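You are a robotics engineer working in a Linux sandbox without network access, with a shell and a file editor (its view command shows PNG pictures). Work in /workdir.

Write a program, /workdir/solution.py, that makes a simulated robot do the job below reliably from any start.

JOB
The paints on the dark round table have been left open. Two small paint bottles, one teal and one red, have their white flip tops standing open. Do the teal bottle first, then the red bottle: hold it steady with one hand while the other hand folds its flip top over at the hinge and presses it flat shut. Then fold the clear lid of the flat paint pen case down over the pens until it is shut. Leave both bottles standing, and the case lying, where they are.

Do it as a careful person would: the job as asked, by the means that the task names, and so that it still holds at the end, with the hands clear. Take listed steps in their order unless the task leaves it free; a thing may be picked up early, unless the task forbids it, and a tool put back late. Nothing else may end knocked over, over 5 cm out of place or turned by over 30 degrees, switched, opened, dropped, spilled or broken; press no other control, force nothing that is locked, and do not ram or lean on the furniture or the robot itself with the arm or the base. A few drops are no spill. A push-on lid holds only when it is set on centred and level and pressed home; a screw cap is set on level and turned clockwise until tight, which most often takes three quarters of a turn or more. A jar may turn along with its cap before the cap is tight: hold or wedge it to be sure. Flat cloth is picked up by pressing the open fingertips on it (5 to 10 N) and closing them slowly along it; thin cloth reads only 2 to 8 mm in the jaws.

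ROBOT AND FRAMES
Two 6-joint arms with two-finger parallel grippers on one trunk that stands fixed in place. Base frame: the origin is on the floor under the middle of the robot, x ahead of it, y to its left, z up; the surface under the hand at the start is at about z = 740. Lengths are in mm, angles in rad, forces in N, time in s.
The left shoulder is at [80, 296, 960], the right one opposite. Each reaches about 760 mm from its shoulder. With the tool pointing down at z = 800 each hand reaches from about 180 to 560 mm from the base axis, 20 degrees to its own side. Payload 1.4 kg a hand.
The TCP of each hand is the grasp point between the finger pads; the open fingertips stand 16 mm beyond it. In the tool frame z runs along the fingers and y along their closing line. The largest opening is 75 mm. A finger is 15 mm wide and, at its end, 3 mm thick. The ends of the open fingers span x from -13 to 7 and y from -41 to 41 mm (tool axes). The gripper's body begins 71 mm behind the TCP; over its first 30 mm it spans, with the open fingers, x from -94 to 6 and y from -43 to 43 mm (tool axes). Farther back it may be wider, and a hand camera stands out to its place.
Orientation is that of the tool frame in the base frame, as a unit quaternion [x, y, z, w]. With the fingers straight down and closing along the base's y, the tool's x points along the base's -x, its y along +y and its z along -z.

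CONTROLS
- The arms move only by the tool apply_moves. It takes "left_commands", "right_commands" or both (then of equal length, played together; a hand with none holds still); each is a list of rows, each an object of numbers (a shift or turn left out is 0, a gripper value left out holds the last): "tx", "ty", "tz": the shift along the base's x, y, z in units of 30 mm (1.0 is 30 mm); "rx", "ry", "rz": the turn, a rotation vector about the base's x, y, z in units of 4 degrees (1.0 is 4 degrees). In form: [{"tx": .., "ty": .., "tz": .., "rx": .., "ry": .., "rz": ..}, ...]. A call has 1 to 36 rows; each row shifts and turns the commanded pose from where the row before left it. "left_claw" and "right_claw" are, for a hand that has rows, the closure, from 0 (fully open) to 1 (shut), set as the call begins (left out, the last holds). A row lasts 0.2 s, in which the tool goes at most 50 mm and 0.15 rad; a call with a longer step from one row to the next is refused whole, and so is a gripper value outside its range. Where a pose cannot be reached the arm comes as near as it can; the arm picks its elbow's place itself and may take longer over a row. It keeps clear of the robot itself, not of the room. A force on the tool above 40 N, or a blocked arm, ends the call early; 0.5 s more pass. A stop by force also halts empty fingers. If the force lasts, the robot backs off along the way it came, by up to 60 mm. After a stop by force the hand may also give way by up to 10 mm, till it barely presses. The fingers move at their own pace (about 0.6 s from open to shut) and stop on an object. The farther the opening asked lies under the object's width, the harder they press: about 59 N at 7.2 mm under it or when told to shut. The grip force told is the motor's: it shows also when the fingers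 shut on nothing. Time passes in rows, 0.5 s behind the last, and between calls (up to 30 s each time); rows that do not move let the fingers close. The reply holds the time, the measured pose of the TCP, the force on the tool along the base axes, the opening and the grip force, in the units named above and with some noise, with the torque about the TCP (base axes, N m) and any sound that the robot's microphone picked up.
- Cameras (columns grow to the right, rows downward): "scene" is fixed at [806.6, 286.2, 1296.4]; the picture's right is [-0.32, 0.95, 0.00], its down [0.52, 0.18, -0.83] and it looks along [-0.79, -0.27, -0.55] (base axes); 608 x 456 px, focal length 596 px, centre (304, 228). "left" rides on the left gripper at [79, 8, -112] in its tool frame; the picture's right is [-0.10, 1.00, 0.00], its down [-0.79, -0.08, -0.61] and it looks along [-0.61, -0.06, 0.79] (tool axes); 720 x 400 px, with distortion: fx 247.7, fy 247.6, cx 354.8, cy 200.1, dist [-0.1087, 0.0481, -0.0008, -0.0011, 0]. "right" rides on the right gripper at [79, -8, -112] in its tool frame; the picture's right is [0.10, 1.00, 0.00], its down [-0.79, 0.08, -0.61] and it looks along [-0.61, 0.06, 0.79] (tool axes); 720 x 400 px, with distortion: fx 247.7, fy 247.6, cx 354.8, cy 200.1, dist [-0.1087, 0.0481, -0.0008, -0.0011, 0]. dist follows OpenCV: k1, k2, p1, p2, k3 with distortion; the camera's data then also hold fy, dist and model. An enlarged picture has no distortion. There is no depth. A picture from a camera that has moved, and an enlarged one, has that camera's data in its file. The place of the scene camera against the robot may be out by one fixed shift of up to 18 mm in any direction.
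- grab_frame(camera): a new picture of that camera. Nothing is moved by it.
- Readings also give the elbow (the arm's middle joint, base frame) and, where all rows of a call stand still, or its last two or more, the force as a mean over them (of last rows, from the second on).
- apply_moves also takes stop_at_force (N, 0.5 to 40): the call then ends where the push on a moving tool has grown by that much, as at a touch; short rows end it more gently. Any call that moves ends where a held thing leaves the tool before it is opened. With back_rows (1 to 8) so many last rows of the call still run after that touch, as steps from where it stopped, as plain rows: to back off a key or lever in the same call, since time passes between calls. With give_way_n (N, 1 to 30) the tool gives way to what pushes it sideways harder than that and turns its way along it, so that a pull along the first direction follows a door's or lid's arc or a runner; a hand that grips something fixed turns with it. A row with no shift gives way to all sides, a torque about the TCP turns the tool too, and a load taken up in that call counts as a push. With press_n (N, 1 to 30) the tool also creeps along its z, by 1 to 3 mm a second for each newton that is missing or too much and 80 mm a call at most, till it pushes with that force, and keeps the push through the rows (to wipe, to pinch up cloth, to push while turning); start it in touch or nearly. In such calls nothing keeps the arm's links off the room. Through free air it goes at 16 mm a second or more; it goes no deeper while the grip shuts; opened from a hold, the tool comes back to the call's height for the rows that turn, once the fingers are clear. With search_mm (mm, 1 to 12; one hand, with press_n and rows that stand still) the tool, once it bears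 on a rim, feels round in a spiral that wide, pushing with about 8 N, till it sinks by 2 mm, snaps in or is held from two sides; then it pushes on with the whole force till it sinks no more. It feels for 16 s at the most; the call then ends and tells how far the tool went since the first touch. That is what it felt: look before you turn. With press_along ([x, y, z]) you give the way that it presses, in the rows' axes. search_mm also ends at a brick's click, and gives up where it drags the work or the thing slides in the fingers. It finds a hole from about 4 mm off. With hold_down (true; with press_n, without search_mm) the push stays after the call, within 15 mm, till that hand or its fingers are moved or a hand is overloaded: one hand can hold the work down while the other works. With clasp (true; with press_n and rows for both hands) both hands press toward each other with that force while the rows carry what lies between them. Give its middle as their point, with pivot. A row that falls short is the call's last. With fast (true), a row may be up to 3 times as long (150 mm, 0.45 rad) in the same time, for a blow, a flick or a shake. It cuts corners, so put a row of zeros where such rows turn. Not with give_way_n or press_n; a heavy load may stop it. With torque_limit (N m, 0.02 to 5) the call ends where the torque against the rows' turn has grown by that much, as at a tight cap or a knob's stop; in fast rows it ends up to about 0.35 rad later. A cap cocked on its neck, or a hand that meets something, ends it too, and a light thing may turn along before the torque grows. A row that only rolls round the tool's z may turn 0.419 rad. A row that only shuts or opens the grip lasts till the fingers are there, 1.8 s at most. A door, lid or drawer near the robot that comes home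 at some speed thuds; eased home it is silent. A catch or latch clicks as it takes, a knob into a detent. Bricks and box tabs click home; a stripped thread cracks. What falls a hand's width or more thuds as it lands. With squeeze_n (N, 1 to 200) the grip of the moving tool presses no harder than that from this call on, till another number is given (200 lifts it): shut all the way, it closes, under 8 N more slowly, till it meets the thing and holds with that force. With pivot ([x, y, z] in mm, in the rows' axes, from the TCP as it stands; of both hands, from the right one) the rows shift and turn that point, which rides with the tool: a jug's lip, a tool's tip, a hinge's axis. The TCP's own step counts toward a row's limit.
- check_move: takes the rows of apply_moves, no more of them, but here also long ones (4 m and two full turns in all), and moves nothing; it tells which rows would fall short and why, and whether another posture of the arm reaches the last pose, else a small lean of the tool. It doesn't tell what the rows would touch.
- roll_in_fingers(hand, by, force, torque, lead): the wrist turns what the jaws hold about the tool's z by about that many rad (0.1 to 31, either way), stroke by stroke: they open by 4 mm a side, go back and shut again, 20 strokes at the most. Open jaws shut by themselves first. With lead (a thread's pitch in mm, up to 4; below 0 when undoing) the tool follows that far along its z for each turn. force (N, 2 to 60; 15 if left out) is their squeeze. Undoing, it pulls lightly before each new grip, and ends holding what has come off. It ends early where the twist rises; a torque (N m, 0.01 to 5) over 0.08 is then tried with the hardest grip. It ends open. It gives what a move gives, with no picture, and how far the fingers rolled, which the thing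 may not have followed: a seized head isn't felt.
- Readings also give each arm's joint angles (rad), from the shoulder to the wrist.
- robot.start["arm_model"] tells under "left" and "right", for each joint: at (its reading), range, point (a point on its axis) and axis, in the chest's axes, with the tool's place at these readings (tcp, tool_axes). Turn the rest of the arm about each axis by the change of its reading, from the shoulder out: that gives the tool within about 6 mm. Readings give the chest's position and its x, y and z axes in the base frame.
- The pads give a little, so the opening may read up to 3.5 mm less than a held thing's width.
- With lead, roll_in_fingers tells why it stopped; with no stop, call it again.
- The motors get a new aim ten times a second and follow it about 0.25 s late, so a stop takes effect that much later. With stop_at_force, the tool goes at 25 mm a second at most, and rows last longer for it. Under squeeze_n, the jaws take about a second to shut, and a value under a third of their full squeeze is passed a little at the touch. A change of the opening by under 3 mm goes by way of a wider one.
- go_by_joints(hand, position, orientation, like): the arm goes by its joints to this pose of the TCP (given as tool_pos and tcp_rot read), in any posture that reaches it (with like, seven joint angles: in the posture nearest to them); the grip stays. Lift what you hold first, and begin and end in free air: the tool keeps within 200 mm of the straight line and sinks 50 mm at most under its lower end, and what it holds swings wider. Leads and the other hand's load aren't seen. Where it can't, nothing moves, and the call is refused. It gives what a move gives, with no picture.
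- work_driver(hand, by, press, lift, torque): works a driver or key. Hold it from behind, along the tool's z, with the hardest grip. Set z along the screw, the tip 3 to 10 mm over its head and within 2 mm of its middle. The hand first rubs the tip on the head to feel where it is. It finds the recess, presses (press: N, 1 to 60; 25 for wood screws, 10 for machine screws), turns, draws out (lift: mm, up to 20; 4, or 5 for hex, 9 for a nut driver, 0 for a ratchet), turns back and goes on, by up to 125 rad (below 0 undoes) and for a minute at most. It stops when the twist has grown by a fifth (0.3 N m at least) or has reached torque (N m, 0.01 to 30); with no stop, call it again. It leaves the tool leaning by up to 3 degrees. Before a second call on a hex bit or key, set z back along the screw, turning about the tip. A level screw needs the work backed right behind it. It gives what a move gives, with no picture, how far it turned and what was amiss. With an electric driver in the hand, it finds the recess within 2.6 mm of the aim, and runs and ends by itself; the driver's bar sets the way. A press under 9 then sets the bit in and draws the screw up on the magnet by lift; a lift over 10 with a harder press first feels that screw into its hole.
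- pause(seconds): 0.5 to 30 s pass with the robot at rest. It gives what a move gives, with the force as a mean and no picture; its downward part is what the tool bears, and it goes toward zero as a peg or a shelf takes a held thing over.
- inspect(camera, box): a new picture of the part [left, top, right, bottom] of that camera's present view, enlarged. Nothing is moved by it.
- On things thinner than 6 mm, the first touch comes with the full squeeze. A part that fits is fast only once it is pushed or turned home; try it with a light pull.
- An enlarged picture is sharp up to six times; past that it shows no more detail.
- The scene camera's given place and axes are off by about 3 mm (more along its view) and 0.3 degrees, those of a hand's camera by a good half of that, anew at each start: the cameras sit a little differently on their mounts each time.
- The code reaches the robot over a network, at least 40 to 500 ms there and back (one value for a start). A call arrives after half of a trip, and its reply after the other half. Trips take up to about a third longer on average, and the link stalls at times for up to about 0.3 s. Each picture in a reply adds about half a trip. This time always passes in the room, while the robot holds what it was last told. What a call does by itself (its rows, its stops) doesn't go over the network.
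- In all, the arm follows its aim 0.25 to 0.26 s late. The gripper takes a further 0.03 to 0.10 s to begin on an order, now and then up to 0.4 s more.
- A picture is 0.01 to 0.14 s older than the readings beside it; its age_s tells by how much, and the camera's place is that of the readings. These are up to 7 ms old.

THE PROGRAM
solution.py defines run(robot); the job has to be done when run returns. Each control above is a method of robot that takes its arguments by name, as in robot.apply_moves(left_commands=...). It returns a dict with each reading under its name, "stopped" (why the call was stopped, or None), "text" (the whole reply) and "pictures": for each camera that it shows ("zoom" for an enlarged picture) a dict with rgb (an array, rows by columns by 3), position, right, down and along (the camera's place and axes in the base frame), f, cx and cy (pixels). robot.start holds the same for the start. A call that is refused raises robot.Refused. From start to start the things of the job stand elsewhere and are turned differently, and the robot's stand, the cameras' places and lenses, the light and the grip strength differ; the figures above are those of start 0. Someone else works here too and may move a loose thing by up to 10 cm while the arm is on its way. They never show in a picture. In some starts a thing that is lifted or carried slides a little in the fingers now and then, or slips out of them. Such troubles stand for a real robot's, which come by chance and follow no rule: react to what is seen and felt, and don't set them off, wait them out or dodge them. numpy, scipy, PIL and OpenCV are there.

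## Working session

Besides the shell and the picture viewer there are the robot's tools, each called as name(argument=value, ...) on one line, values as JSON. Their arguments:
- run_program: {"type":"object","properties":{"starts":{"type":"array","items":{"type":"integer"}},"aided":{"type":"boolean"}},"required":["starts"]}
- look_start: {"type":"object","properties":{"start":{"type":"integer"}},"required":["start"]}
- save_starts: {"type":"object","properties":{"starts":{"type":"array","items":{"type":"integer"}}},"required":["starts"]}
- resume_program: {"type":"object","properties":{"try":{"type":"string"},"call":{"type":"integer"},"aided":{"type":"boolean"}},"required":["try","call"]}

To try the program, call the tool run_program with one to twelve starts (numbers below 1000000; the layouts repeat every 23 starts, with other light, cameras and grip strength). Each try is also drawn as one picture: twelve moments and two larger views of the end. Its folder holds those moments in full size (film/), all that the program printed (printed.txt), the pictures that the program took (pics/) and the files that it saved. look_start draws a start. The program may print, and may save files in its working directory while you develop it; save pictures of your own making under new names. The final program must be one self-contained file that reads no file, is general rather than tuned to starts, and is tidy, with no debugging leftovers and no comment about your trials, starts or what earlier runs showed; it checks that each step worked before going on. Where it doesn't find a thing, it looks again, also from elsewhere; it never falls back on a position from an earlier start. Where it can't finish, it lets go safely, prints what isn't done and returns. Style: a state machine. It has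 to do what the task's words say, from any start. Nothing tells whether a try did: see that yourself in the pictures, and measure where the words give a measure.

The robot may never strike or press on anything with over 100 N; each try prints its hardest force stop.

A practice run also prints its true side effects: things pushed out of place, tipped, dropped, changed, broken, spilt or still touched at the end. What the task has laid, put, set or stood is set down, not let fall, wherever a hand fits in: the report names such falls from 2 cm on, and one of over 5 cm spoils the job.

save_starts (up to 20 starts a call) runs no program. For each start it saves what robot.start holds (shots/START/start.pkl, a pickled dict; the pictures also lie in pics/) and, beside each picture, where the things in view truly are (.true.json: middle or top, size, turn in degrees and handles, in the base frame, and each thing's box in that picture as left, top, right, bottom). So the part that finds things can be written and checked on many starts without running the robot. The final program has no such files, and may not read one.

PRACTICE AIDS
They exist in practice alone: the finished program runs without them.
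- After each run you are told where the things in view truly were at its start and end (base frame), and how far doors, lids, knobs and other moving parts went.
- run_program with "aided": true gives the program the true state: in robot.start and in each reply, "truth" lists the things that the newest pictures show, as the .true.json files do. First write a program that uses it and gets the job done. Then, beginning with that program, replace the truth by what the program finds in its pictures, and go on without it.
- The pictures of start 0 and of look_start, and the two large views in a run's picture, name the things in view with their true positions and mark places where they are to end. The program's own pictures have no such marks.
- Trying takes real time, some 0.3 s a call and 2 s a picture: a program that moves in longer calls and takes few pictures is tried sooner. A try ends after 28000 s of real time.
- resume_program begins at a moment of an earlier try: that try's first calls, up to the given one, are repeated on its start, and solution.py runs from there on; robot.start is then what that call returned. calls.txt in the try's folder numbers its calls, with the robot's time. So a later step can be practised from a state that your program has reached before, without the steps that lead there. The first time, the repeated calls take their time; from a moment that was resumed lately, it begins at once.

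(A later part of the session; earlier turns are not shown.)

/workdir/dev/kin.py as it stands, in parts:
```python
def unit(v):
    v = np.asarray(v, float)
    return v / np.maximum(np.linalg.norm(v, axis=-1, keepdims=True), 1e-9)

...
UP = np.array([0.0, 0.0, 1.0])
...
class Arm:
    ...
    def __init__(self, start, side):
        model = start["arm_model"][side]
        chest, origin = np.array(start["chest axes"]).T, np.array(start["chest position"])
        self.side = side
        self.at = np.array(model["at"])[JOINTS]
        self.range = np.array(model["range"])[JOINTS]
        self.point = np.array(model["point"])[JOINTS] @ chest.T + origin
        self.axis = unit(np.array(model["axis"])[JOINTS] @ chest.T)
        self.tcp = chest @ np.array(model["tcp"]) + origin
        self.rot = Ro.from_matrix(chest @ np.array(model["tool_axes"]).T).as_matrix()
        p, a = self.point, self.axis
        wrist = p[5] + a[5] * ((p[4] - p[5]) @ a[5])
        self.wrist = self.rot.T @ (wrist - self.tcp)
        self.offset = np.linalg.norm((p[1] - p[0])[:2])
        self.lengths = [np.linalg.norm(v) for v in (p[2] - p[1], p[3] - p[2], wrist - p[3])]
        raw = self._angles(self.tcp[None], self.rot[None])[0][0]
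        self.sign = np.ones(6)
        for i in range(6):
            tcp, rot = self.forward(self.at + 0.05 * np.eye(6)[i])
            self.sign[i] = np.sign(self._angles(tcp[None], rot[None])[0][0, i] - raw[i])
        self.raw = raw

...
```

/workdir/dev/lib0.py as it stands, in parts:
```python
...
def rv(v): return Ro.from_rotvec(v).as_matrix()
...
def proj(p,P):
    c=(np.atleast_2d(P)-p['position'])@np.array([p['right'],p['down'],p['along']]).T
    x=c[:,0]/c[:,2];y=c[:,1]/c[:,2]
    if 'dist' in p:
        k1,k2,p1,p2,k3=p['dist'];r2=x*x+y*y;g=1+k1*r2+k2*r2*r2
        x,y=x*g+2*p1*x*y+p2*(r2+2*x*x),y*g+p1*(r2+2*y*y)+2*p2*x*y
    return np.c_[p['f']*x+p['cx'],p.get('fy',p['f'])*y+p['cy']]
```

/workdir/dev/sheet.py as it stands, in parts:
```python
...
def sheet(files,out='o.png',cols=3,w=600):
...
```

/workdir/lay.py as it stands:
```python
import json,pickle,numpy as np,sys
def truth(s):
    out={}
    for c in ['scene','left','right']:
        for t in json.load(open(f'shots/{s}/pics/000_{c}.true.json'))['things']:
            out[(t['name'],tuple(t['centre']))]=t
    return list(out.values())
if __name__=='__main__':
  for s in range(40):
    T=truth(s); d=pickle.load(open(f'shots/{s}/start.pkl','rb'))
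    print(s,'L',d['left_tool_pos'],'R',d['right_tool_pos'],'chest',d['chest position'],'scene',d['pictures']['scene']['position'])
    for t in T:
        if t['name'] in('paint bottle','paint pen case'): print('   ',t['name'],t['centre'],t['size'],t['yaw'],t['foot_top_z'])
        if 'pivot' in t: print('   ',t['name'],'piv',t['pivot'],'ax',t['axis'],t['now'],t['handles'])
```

View /workdir/o.png

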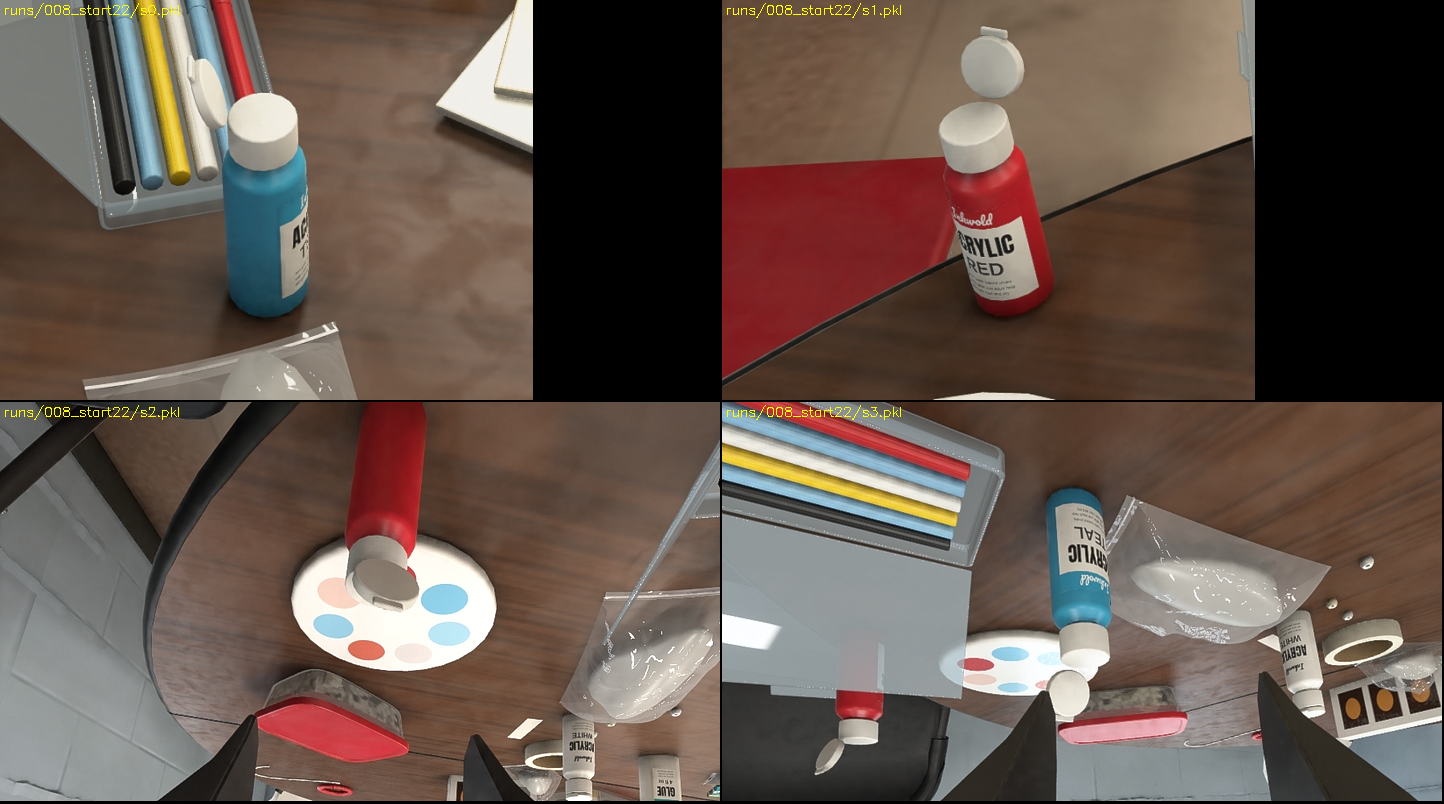

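```bash
cd /workdir; cat > dev/vis.py <<'E'
class Picture:
    """A camera picture with its projection and the colour maps that the searches use."""

    def __init__(self, data):
        self.position = np.array(data["position"], float)
        self.rot = Ro.from_matrix(np.array([data["right"], data["down"], data["along"]], float).T).as_matrix()
        self.f = np.array([data["f"], data.get("fy") or data["f"]], float)
        self.centre = np.array([data["cx"], data["cy"]], float)
        self.dist = data.get("dist")
        self.rgb = np.asarray(data["rgb"])
        self.size = np.array(self.rgb.shape[1::-1])
        red, green, blue = np.log(cv2.GaussianBlur(self.rgb.astype(np.float32), (0, 0), 0.8) + 12).transpose(2, 0, 1)
        self.tone = np.dstack([(red + green + blue) / 3, red - green, blue - green])

    def project(self, points):
        local = (points - self.position) @ self.rot
        xy = local[..., :2] / np.maximum(local[..., 2:], 1.0)
        if self.dist is not None:
            r2 = np.minimum(np.sum(xy * xy, -1, keepdims=True), 4.0)
            xy = xy * (1 + self.dist[0] * r2 + self.dist[1] * r2 * r2)
        return xy * self.f + self.centre - 0.5

    def scale(self, point):
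        """Pixels per mm at a point."""
        return self.f[0] / max((point - self.position) @ self.rot[:, 2], 1.0)

    def inside(self, pixels, margin=2):
        return np.all((pixels >= margin) & (pixels < self.size - margin), -1)

    def sample(self, image, pixels):
        flat = np.clip(pixels.reshape(-1, 2), 0, self.size - 1.001)
        x, y = flat.astype(int).T
        fx, fy = (flat - np.floor(flat)).T.reshape((2, -1) + (1,) * (image.ndim - 2))
        value = (image[y, x] * (1 - fx) + image[y, x + 1] * fx) * (1 - fy) \
            + (image[y + 1, x] * (1 - fx) + image[y + 1, x + 1] * fx) * fy
        return value.reshape(pixels.shape[:-1] + image.shape[2:])


def ramp(x, low, high):
    return np.clip((x - low) / (high - low), 0, 1)


def likeness(colour, tone):
    """How well (0 to 1) tones match a named colour."""
    light, warm, cool = np.moveaxis(tone, -1, 0)
    if colour == "red":
        return ramp(warm, 0.55, 0.9) * ramp(cool, -0.45, -0.2)
    if colour == "teal":
        return ramp(-warm, 0.3, 0.6) * ramp(cool, -0.25, -0.05)
    return ramp(np.hypot(warm - 0.03, cool + 0.04), 0.3, 0.17) * ramp(light, 4.1, 4.5)


def rings(profile, count=24):
    turn = np.linspace(0, 2 * np.pi, count, endpoint=False)
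    return np.array([(r * math.cos(a), r * math.sin(a), z) for r, z in profile for a in turn])


def box_corners(low, high):
    return np.array([(x, y, z) for x in (low[0], high[0]) for y in (low[1], high[1]) for z in (low[2], high[2])], float)

G=dict(br=15.5,bf=14.,bs=74.,bs2=14.,bz2=79.,cr=12.5,cz=82.,lr=12.5,lc=13.4,l0=0.,l1=4.5,tx=29.,ty=6.,t0=2.,t1=4.5)
def bottle_parts(G):
    return dict(body=rings([(G['bf'],0),(G['br'],2.5),(G['br'],G['bs']),(G['bs2'],G['bz2']),(11,81.5)]),
      cap=rings([(G['cr'],G['cz']),(G['cr'],96.5),(G['cr']-.5,97)]),
      lid=rings([(G['lr']-.5,G['l0']),(G['lr'],G['l0']+.5),(G['lr'],G['l1']-.5),(G['lr']-.5,G['l1'])])+[G['lc'],0,0],
      tab=box_corners((25,-G['ty'],G['t0']),(G['tx'],G['ty'],G['t1'])))
PARTS=bottle_parts(G)
HINGE=np.array([-13.4,0,98.])
class Bottle:
    def __init__(self,foot,rot,lid=math.radians(110),colour=None):
        self.foot,self.rot,self.lid,self.colour=np.array(foot,float),rot,lid,colour
    def place(self,part,local):
        if part in('lid','tab'): local=local@rv([0,-self.lid,0]).T+HINGE
        return local@self.rot.T+self.foot
    def moved(self,x):
        top=self.foot+97*self.rot[:,2];rot=rv(x[3:6])@self.rot
        return Bottle(top+x[:3]-97*rot[:,2],rot,self.lid+x[6],self.colour)

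def outline(pic, thing, part, spacing):
    """Points along the silhouette of a convex part: in the part's frame, with the outward picture normals and the hull."""
    local = PARTS[part]
    pixels = pic.project(thing.place(part, local))
    order = cv2.convexHull(pixels.astype(np.float32), returnPoints=False)[:, 0]
    ring = np.r_[order, order[0]]
    edge = np.diff(pixels[ring], axis=0)
    run = np.r_[0, np.cumsum(np.linalg.norm(edge, axis=1))]
    at = np.arange(spacing / 2, run[-1], spacing)
    i = np.searchsorted(run, at) - 1
    t = ((at - run[i]) / (run[i + 1] - run[i]))[:, None]
    return local[ring[i]] * (1 - t) + local[ring[i + 1]] * t, unit(edge[i][:, ::-1] * [1, -1]), pixels[order]


def depth_in(hull, pixels):
    """How far pixels lie inside a convex hull (negative outside)."""
    normal = unit((np.roll(hull, -1, 0) - hull)[:, ::-1] * [1, -1])
    return np.min(np.sum(hull * normal, 1) - pixels @ normal.T, -1)


def visible_outline(pic, bottle, parts, spacing=1.5):
    k = pic.scale(bottle.place("cap", 97 * UP))
    found = {part: outline(pic, bottle, part, spacing * k) for part in parts}
    out = []
    for part, (local, normal, _) in found.items():
        pixels = pic.project(bottle.place(part, local))
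        keep = pic.inside(pixels, 4)
        for other in found:
            if other not in (part, "body"):
                keep &= depth_in(found[other][2], pixels) < -0.8 * k
        out.append((part, local[keep], normal[keep]))
    return out


def edge_profile(pic, pixels, normal, offsets, colour, k):
    """Strength (0 to 1) of a step from `colour` to anything else, at offsets along each normal."""
    half = max(1.5, 0.4 * k)
    line = pixels[:, None] + normal[:, None] * offsets[:, None]
    across = half * normal[:, None, ::-1] * [1, -1]
    inner, outer = [np.mean([pic.sample(pic.tone, line + s * half * normal[:, None] + t * across) for t in (-1, 0, 1)], 0)
                    for s in (-1, 1)]
    step = np.linalg.norm((inner - outer) * [1, 1.5, 1.5], axis=-1)
    match = likeness(colour, pic.sample(pic.tone, line - 2 * half * normal[:, None]))
    if colour != "white":
        match = match * (1 - likeness(colour, pic.sample(pic.tone, line + 3 * half * normal[:, None])))
    return step / (step + 0.2) * match


def find_edges(pic, bottle, parts, reach):
    k = pic.scale(bottle.place("cap", 97 * UP))
    offsets = np.linspace(-reach, reach, 25) * k
    out = []
    for part, local, normal in visible_outline(pic, bottle, parts):
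        if not len(local): continue
        pixels = pic.project(bottle.place(part, local))
        profile = edge_profile(pic, pixels, normal, offsets, bottle.colour if part == "body" else "white", k)
        best = np.argmax(profile * (1 - 0.4 * (offsets / offsets[-1]) ** 2), 1)
        strength = profile[np.arange(len(best)), best]
        near = np.abs(offsets - offsets[best][:, None]) <= max(0.6 * k, 2.0, offsets[1]-offsets[0]+1e-6)
        weight = np.maximum(profile - 0.75 * strength[:, None], 0) * near + 1e-9
        shift = (weight * offsets).sum(1) / weight.sum(1)
        out.append((part, local, normal, pixels + normal * shift[:, None], ramp(strength, 0.15, 0.45)))
    return out, k

def misses(pic,bottle,edges,k):
    return np.concatenate([np.sum((pic.project(bottle.place(part,local))-target)*normal,1) for part,local,normal,target,_ in edges])/k

def fit_bottle(pic, bottle, parts, reaches, foot_sd=10., lid_sd=0.1):
    lid0 = bottle.lid
    steps = np.array([0.1] * 3 + [0.002] * 4)
    for reach in reaches:
        edges, k = find_edges(pic, bottle, parts, reach)
        if not edges: return bottle
        strength = np.concatenate([e[4] for e in edges])
        def prior(b):
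            return np.r_[b.rot[:2, 2] / 0.06, (b.foot[2] - TABLE) / foot_sd, (b.lid - lid0) / lid_sd]
        r, p = misses(pic, bottle, edges, k), prior(bottle)
        trials = [bottle.moved(d) for d in np.diag(steps)]
        J = np.array([misses(pic, b, edges, k) - r for b in trials]).T / steps
        Jp = np.array([prior(b) - p for b in trials]).T / steps
        x, sd = np.zeros(7), max(0.25, reach / 4)
        for _ in range(5):
            w = strength / (1 + ((r + J @ x) / sd) ** 2) / (2.5 * sd) ** 2
            x = -np.linalg.solve(J.T @ (J * w[:, None]) + Jp.T @ Jp + np.diag([1e-3] * 3 + [10] * 4), J.T @ (w * r) + Jp.T @ p)
        bottle = bottle.moved(x)
    return bottle

def support(pic,bottle,parts):
    edges,k=find_edges(pic,bottle,parts,1.2)
    return {e[0]:float(np.mean(e[4]*(np.abs(misses(pic,bottle,[e],k))<0.7))) for e in edges}

def draw(pic,b,parts=('body','cap','lid','tab')):
    im=pic.rgb.copy()
    for part,local,normal in visible_outline(pic,b,parts):
        for u in pic.project(b.place(part,local)): cv2.circle(im,(int(u[0]*8),int(u[1]*8)),8,(0,255,0) if part!='body' else (255,255,0),-1,cv2.LINE_AA,3)
    return im

def bottle_scores(pic, colour, feet):
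    """How much the picture looks like a bottle of this colour standing at each of the feet."""
    toward = unit((pic.position - feet) * [1, 1, 0])[:, None]
    aside = np.cross(UP, toward)

    def mean(image, spots):
        a, b, z = np.array(spots, float).T[:, None, :, None]
        pixels = pic.project(feet[:, None] + a * toward + b * aside + z * UP)
        return (pic.sample(image, pixels) * pic.inside(pixels)).mean(1)

    paint, white = likeness(colour, pic.tone), likeness("white", pic.tone)
    band = lambda heights: [(15.5 * math.cos(a), 15.5 * math.sin(a), z) for a in (-0.9, -0.3, 0.3, 0.9) for z in heights]
    low, high = mean(paint, band((5, 11))), mean(paint, band((64, 72)))
    middle = mean(np.maximum(paint, 0.8 * white), band((22, 36, 50)))
    cap = mean(white, [(9, 0, 97), (-9, 0, 97), (0, 9, 97), (0, -9, 97), (12, 4, 87), (12, -4, 87)])
    around = mean(paint, [(0, b, z) for b in (-19.5, 19.5) for z in (10, 40, 70)] + [(20, 5, 0), (20, -5, 0)])
    return (0.2 + low) * high * (0.3 + middle) * cap * (1 - 0.8 * around) / 1.56

def grid(centre,half,step):
    x,y=np.meshgrid(np.arange(-half[0],half[0]+1e-6,step),np.arange(-half[1],half[1]+1e-6,step))
    return np.c_[x.ravel()+centre[0],y.ravel()+centre[1],np.full(x.size,TABLE)]

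def lid_score(pic,b):
    k=pic.scale(b.place('cap',97*UP))
    total=0;n=0
    for part,local,normal in visible_outline(pic,b,('cap','lid','tab'),2.0):
        if part=='cap' or not len(local): continue
        prof=edge_profile(pic,pic.project(b.place(part,local)),normal,np.linspace(-1.5,1.5,7)*k,'white',k)
        total+=ramp(prof.max(1),0.1,0.5).sum();n+=len(local)
    inner=pic.project(b.place('lid',rings([(4,2),(9,2)],8)+[13.4,0,0]))
    return (total+0.3*6)/(n+6)*np.mean(likeness('white',pic.sample(pic.tone,inner))*pic.inside(inner))
def scan_hinge(pic,b):
    C=[Bottle(b.foot,b.rot@rv([0,0,a]),b.lid,b.colour) for a in np.radians(np.arange(0,360,5))]
    S=np.array([lid_score(pic,c) for c in C])
    return C[S.argmax()],S
def locate(pic,colour,near,half=25):
    feet=grid(near,(half,half),1.5);S=bottle_scores(pic,colour,feet)
    b=Bottle(feet[S>S.max()*0.95].mean(0),np.eye(3),colour=colour)
    b=fit_bottle(pic,b,('body','cap'),(5,4,3,2,1.5))
    b,S2=scan_hinge(pic,b)
    b=fit_bottle(pic,b,('body','cap','lid','tab'),(3,2,1.5,1.2,1.2))
    return b,S.max(),S2
E
cat > dev/v1.py <<'E'
for f in('lib0','kin'): exec(open(f'/workdir/dev/{f}.py').read())
TABLE=740.
exec(open('/workdir/dev/vis.py').read())
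import sys;sys.path.insert(0,'/workdir/dev');from sheet import sheet
L=[(f'runs/006_start22/a{i}.pkl','teal',(430,50)) for i in(0,1,2,3,4)]+[('runs/008_start22/s0.pkl','teal',(430,50)),('runs/008_start22/s1.pkl','red',(358,-180)),('runs/008_start22/s3.pkl','teal',(430,50)),('runs/007_start22/c1.pkl','red',(358,-180))]
F=[]
for i,(f,c,n) in enumerate(L):
    pic=Picture(pickle.load(open(f,'rb'))['pic']);t=time.time()
    b,s,S=locate(pic,c,n,35)
    print(f,b.foot.round(1),b.place('cap',97*UP).round(1),np.degrees(b.rot[:2,2]).round(1),round(math.degrees(math.atan2(-b.rot[1,0],-b.rot[0,0])),1),round(math.degrees(b.lid),1),round(s,2),S.max().round(2),{k:round(v,2) for k,v in support(pic,b,PARTS).items()},round(time.time()-t,2))
    F.append((pic,b));cv2.imwrite(f'/tmp/v{i}.png',draw(pic,b)[:,:,::-1])
sheet([f'/tmp/v{i}.png' for i in range(len(L))],cols=3,w=640)
pickle.dump(F,open('/tmp/F.pkl','wb'))
E
python3 dev/v1.py
```

```text
runs/006_start22/a0.pkl [427.1  49.8 756.3] [432.3  53.4 853.1] [3.1 2.1] -89.2 103.3 0.2 0.77 {'body': 0.43, 'cap': 1.0, 'lid': 0.63, 'tab': 0.87} 0.71
runs/006_start22/a1.pkl [429.2  50.  751.5] [433.8  53.4 848.3] [2.7 2. ] -88.7 102.3 0.16 0.84 {'body': 0.39, 'cap': 1.0, 'lid': 0.64, 'tab': 1.0} 0.69
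runs/006_start22/a2.pkl [430.1  44.7 746. ] [433.8  52.9 842.6] [2.2 4.9] -88.8 108.4 0.18 0.78 {'body': 0.96, 'cap': 0.71, 'lid': 1.0, 'tab': 0.64} 0.71
runs/006_start22/a3.pkl [428.3  46.3 746.2] [431.5  54.1 842.9] [1.9 4.6] -90.8 107.1 0.2 0.82 {'body': 1.0, 'cap': 0.88, 'lid': 0.82, 'tab': 0.57} 0.71
runs/006_start22/a4.pkl [435.8  54.  757.7] [431.9  50.4 854.6] [-2.3 -2.1] -78.9 103.3 0.13 0.48 {'body': 0.73, 'cap': 1.0, 'lid': 0.41, 'tab': 0.4} 0.69
runs/008_start22/s0.pkl [434.9  48.5 756.8] [437.7  49.  853.7] [1.6 0.3] -91.5 107.7 0.86 0.86 {'body': 0.74, 'cap': 0.66, 'lid': 0.94, 'tab': 0.88} 0.71
runs/008_start22/s1.pkl [ 367.2 -175.6  759.2] [ 371.  -174.1  856.2] [2.3 0.9] 164.5 110.1 0.74 0.91 {'body': 0.62, 'cap': 0.85, 'lid': 1.0, 'tab': 0.77} 0.75
runs/008_start22/s3.pkl [425.5  49.7 736.6] [426.8  53.9 833.5] [0.8 2.5] -86.7 112.3 0.73 0.86 {'body': 0.71, 'cap': 0.83, 'lid': 0.58, 'tab': 0.92} 0.76
runs/007_start22/c1.pkl [ 350.7 -171.3  750. ] [ 347.6 -171.4  846.9] [-1.8 -0.1] 159.7 105.4 1.0 0.78 {'body': 0.97, 'cap': 0.9, 'lid': 1.0} 0.61
```

View /workdir/o.png

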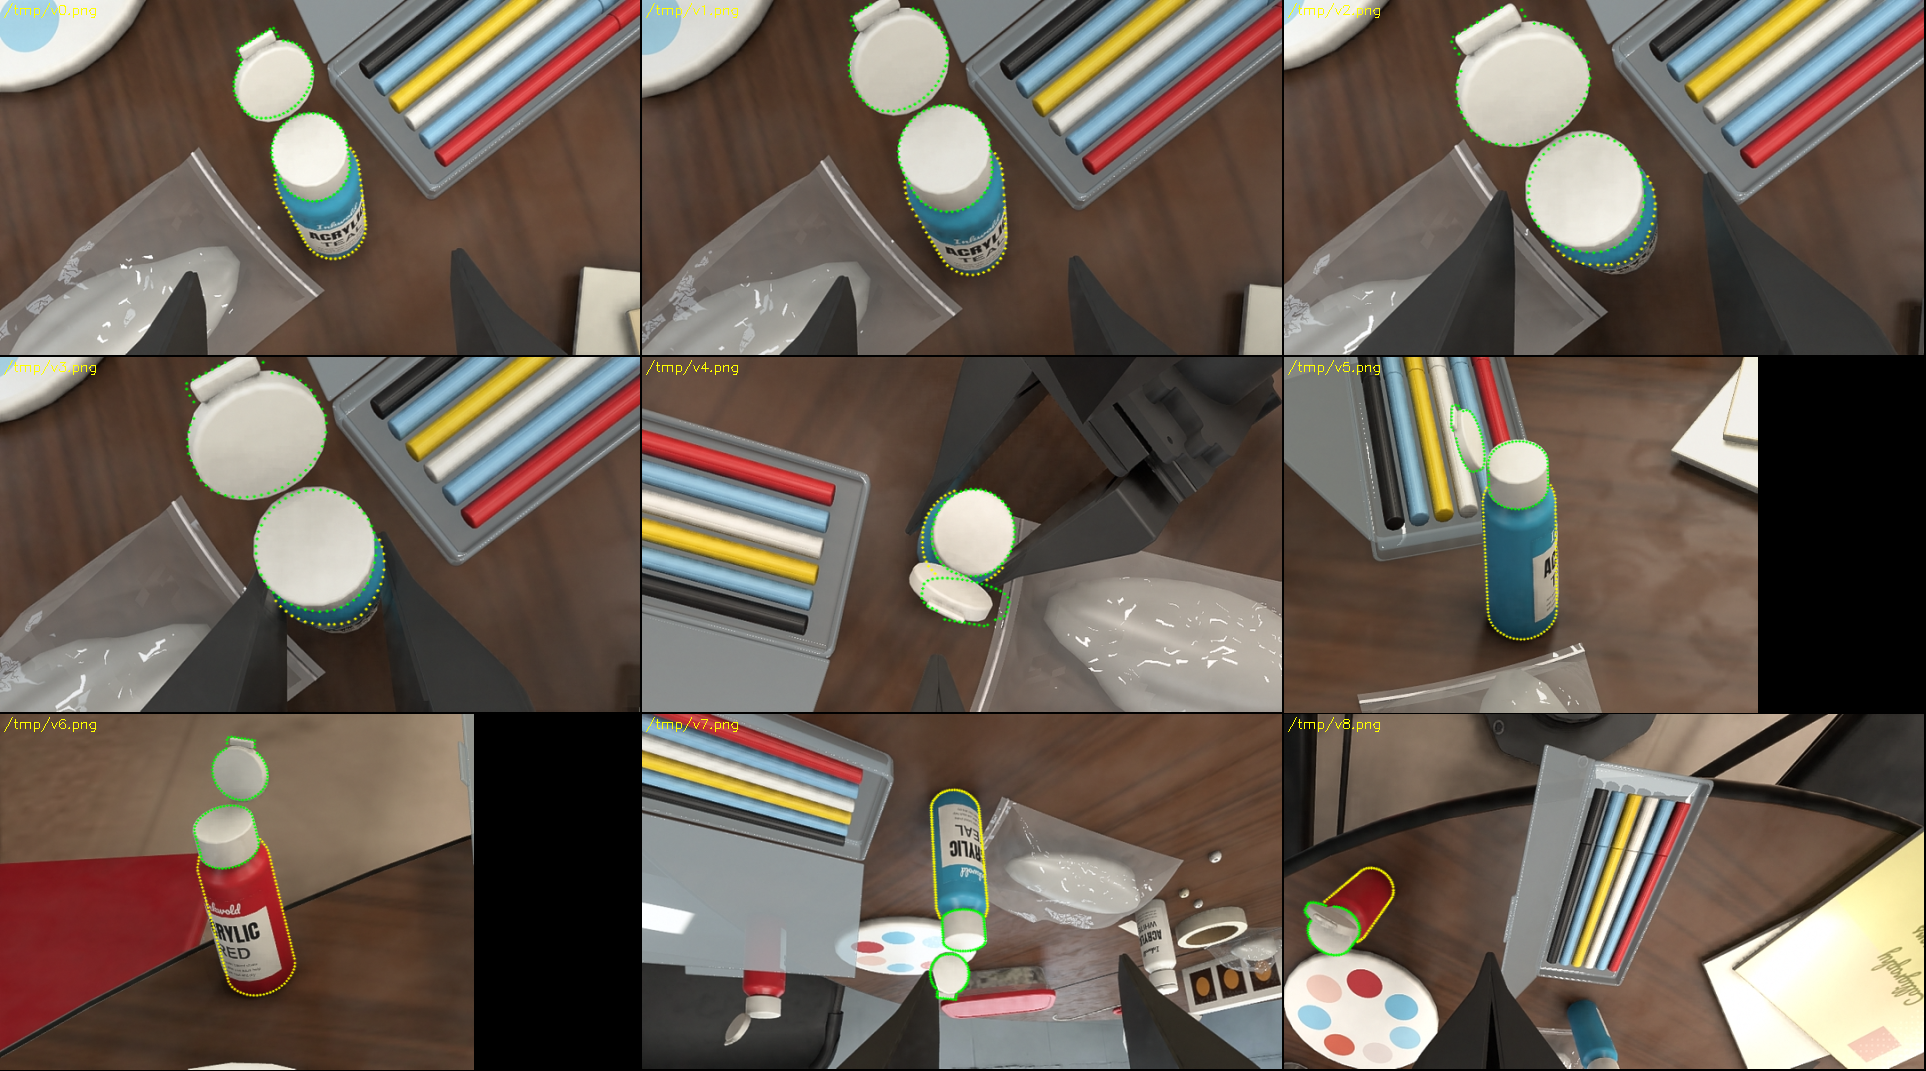

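```bash
cd /workdir; python3 - <<'E'
s=open('dev/vis.py').read()
s=s.replace('''        for other in found:
            if other not in (part, "body"):''','''        if part == "body":
            keep &= (local[:, 2] > 62) | (local[:, 2] < 4) | ((local[:, 0] < 2) & ("lid" in parts))
        for other in found:
            if other not in (part, "body"):''')
open('dev/vis.py','w').write(s)
E
cat > dev/cal.py <<'E'
from scipy.optimize import least_squares
def calibrate(F,rounds=4,keys=None,fsd=6):
    global PARTS,G
    keys=keys or list(G)
    ALL=('body','cap','lid','tab')
    for it in range(rounds):
        data=[]
        for n,(pic,b) in enumerate(F):
            b.lid=math.radians(110)
            b=fit_bottle(pic,b,ALL,(2,1.5,1.2),lid_sd=0.001);F[n]=(pic,b)
            edges,k=find_edges(pic,b,ALL,1.5)
            data.append((pic,b,edges,k))
        # linearise: outline points move with the nearest hull vertices
        from scipy.spatial import cKDTree
        dP={}
        for key in keys:
            g=dict(G);g[key]+=0.1;p2=bottle_parts(g);dP[key]={q:(p2[q]-PARTS[q])/0.1 for q in PARTS}
        H=np.eye(len(keys))*0.5;gv=np.zeros(len(keys));rr=[]
        steps=np.array([0.1]*3+[0.002]*3)
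        for pic,b,edges,k in data:
            r=misses(pic,b,edges,k);w=np.concatenate([e[4] for e in edges])/(1+(r/0.4)**2)/0.5**2;rr.append(np.median(np.abs(r)))
            prior=lambda b: np.r_[b.rot[:2,2]/0.06,(b.foot[2]-TABLE)/fsd]
            T=[b.moved(np.r_[d,0]) for d in np.diag(steps)]
            J=np.array([misses(pic,t,edges,k)-r for t in T]).T/steps;Jp=np.array([prior(t)-prior(b) for t in T]).T/steps
            Jg=[]
            idx={e[0]:cKDTree(PARTS[e[0]]).query(e[1])[1] for e in edges}
            for key in keys:
                e2=[(q,l+0.1*dP[key][q][idx[q]],n,t,s) for q,l,n,t,s in edges];Jg.append((misses(pic,b,e2,k)-r)/0.1)
            Jg=np.array(Jg).T
            A=J.T@(J*w[:,None])+Jp.T@Jp+1e-4*np.eye(6);B=J.T@(Jg*w[:,None]);g1=J.T@(w*r)+Jp.T@prior(b)
            H+=Jg.T@(Jg*w[:,None])-B.T@np.linalg.solve(A,B);gv+=Jg.T@(w*r)-B.T@np.linalg.solve(A,g1)
        d=-np.linalg.solve(H,gv)
        for key,x in zip(keys,d): G[key]+=float(x)
        PARTS=bottle_parts(G);print(np.mean(rr).round(3),{k:round(v,2) for k,v in G.items()})
    print('sd',dict(zip(keys,np.sqrt(np.diag(np.linalg.inv(H))).round(2).tolist())))
E
cat >> dev/v1.py <<'E'
exec(open('/workdir/dev/cal.py').read())
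calibrate([F[i] for i in(0,1,2,3,5,6,7,8)],6)
for i,(f,c,n) in enumerate(L):
    pic=F[i][0];b,s,S=locate(pic,c,n,35)
    print(f[-6:],b.foot.round(1),b.place('cap',97*UP).round(1),np.degrees(b.rot[:2,2]).round(1),round(math.degrees(math.atan2(-b.rot[1,0],-b.rot[0,0])),1),round(math.degrees(b.lid),1),round(s,2),S.max().round(2),{k:round(v,2) for k,v in support(pic,b,PARTS).items()})
E
python3 dev/v1.py | tail -16
```

```text
0.221 {'br': 15.98, 'bf': 14.55, 'bs': 73.06, 'bs2': 13.74, 'bz2': 78.92, 'cr': 13.19, 'cz': 81.38, 'lr': 13.01, 'lc': 13.42, 'l0': -0.22, 'l1': 4.82, 'tx': 29.57, 'ty': 5.81, 't0': 2.51, 't1': 4.36}
0.125 {'br': 16.11, 'bf': 14.66, 'bs': 72.49, 'bs2': 13.27, 'bz2': 78.74, 'cr': 13.42, 'cz': 81.38, 'lr': 13.25, 'lc': 13.52, 'l0': -0.31, 'l1': 4.77, 'tx': 29.91, 'ty': 5.77, 't0': 2.43, 't1': 4.12}
0.088 {'br': 16.14, 'bf': 14.67, 'bs': 72.26, 'bs2': 12.93, 'bz2': 78.59, 'cr': 13.47, 'cz': 81.42, 'lr': 13.33, 'lc': 13.57, 'l0': -0.36, 'l1': 4.69, 'tx': 30.08, 'ty': 5.79, 't0': 2.34, 't1': 3.9}
0.079 {'br': 16.15, 'bf': 14.67, 'bs': 72.1, 'bs2': 12.52, 'bz2': 78.38, 'cr': 13.48, 'cz': 81.45, 'lr': 13.35, 'lc': 13.57, 'l0': -0.39, 'l1': 4.63, 'tx': 30.25, 'ty': 5.83, 't0': 2.34, 't1': 3.51}
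0.072 {'br': 16.14, 'bf': 14.66, 'bs': 72.04, 'bs2': 12.27, 'bz2': 78.24, 'cr': 13.47, 'cz': 81.48, 'lr': 13.36, 'lc': 13.57, 'l0': -0.41, 'l1': 4.57, 'tx': 30.28, 'ty': 5.87, 't0': 2.36, 't1': 3.35}
0.067 {'br': 16.14, 'bf': 14.67, 'bs': 71.99, 'bs2': 12.02, 'bz2': 78.11, 'cr': 13.47, 'cz': 81.49, 'lr': 13.37, 'lc': 13.57, 'l0': -0.42, 'l1': 4.53, 'tx': 30.31, 'ty': 5.89, 't0': 2.38, 't1': 3.24}
sd {'br': 0.09, 'bf': 0.27, 'bs': 0.38, 'bs2': 0.79, 'bz2': 1.26, 'cr': 0.08, 'cz': 0.22, 'lr': 0.09, 'lc': 0.17, 'l0': 0.18, 'l1': 0.19, 'tx': 0.28, 'ty': 0.11, 't0': 0.44, 't1': 0.32}
a0.pkl [425.6  46.1 744.8] [430.6  47.8 841.6] [2.9 1. ] -89.5 109.5 0.2 0.92 {'body': 0.45, 'cap': 1.0, 'lid': 1.0, 'tab': 1.0}
a1.pkl [427.7  47.5 743.3] [432.6  49.  840.2] [2.9 0.9] -89.4 109.3 0.16 0.92 {'body': 0.45, 'cap': 1.0, 'lid': 1.0, 'tab': 1.0}
a2.pkl [429.3  45.4 740.6] [433.9  50.5 837.3] [2.7 3. ] -89.3 111.4 0.18 0.92 {'body': 0.62, 'cap': 1.0, 'lid': 1.0, 'tab': 1.0}
a3.pkl [428.4  46.5 740.8] [431.4  52.  837.6] [1.8 3.2] -90.9 111.3 0.2 0.92 {'body': 0.76, 'cap': 1.0, 'lid': 1.0, 'tab': 1.0}
a4.pkl [435.8  54.5 744.4] [433.2  52.  841.3] [-1.5 -1.4] -93.5 107.5 0.13 0.84 {'body': 0.78, 'cap': 1.0, 'lid': 1.0}
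s0.pkl [422.9  48.9 743. ] [422.7  48.7 840. ] [-0.1 -0.1] -90.1 109.8 0.86 0.88 {'body': 0.97, 'cap': 1.0, 'lid': 0.97, 'tab': 0.78}
s1.pkl [ 353.  -181.4  744.6] [ 353.2 -181.3  841.6] [0.1 0. ] 161.9 109.9 0.74 0.91 {'body': 0.88, 'cap': 1.0, 'lid': 1.0, 'tab': 1.0}
s3.pkl [427.6  46.6 733.3] [431.3  47.5 830.2] [2.2 0.5] -90.2 108.9 0.73 0.91 {'body': 1.0, 'cap': 0.82, 'lid': 0.84, 'tab': 1.0}
c1.pkl [ 354.8 -173.8  739.9] [ 353.7 -175.5  836.8] [-0.6 -1. ] 159.1 109.7 1.0 0.78 {'body': 0.98, 'cap': 0.9, 'lid': 1.0}
```

```bash
cd /workdir
python3 - <<'E'
import sys;sys.path.insert(0,'/workdir')
from lay import truth
seen={}
for s in range(40):
    T=truth(s);c=[t for t in T if t['name']=='paint pen case'][0]['centre'][1]-10
    for t in T:
        if 'size' in t and t['name'] not in('paint pen',):
            k=(t['name'],t['centre'][0],t['centre'][1]-c)
            if t['name']=='paint bottle' and t['centre'][0]<600: continue
            seen.setdefault(k,(t['size'],t['yaw'],t['foot_top_z'],[]))[3].append(s)
for k,v in seen.items(): print(k,v[:3],len(v[3]))
E
cat > dev/v2.py <<'E'
for f in('lib0','kin'): exec(open(f'/workdir/dev/{f}.py').read())
ims=[]
for s in(2,10,12,5):
    p=pickle.load(open(f'shots/{s}/start.pkl','rb'))['pictures']['scene'];im=(255*(p['rgb']/255.)**.6).astype(np.uint8).copy()
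    for z in(893,845):
        c=proj(p,np.array([[135,-390,z],[135,390,z],[-65,390,z],[-65,-390,z]]))
        cv2.polylines(im,[c.round().astype(np.int32)],True,(0,255,0),1)
    ims.append(im)
cv2.imwrite('o.png',np.vstack([np.hstack(ims[:2]),np.hstack(ims[2:])])[:,:,::-1])
E
python3 dev/v2.py
```

```text
('alphabet pad', 337.0, 261.0) ([210.0, 160.0, 5.0], -127.0, [745.0, 750.0]) 40
('paint pen case', 305.0, 10.0) ([170.0, 85.0, 15.0], -172.0, [740.0, 755.0]) 40
('lettering booklet', 297.0, 311.0) ([270.0, 170.0, 5.0], -109.0, [750.0, 755.0]) 40
('stencil pad', 281.0, 352.0) ([200.0, 170.0, 5.0], -167.0, [740.0, 745.0]) 27
('paint palette', 505.0, -179.0) ([166.0, 162.0, 12.0], 180.0, [740.0, 752.0]) 34
('wiggle eye bag', 551.0, 44.0) ([186.0, 102.0, 46.0], -169.0, [740.0, 786.0]) 15
('wooden tag', 465.0, 526.0) ([40.0, 90.0, 4.0], -159.0, [744.0, 748.0]) 5
('black tape weaving', 473.0, 348.0) ([120.0, 109.0, 4.0], -85.0, [740.0, 744.0]) 4
```

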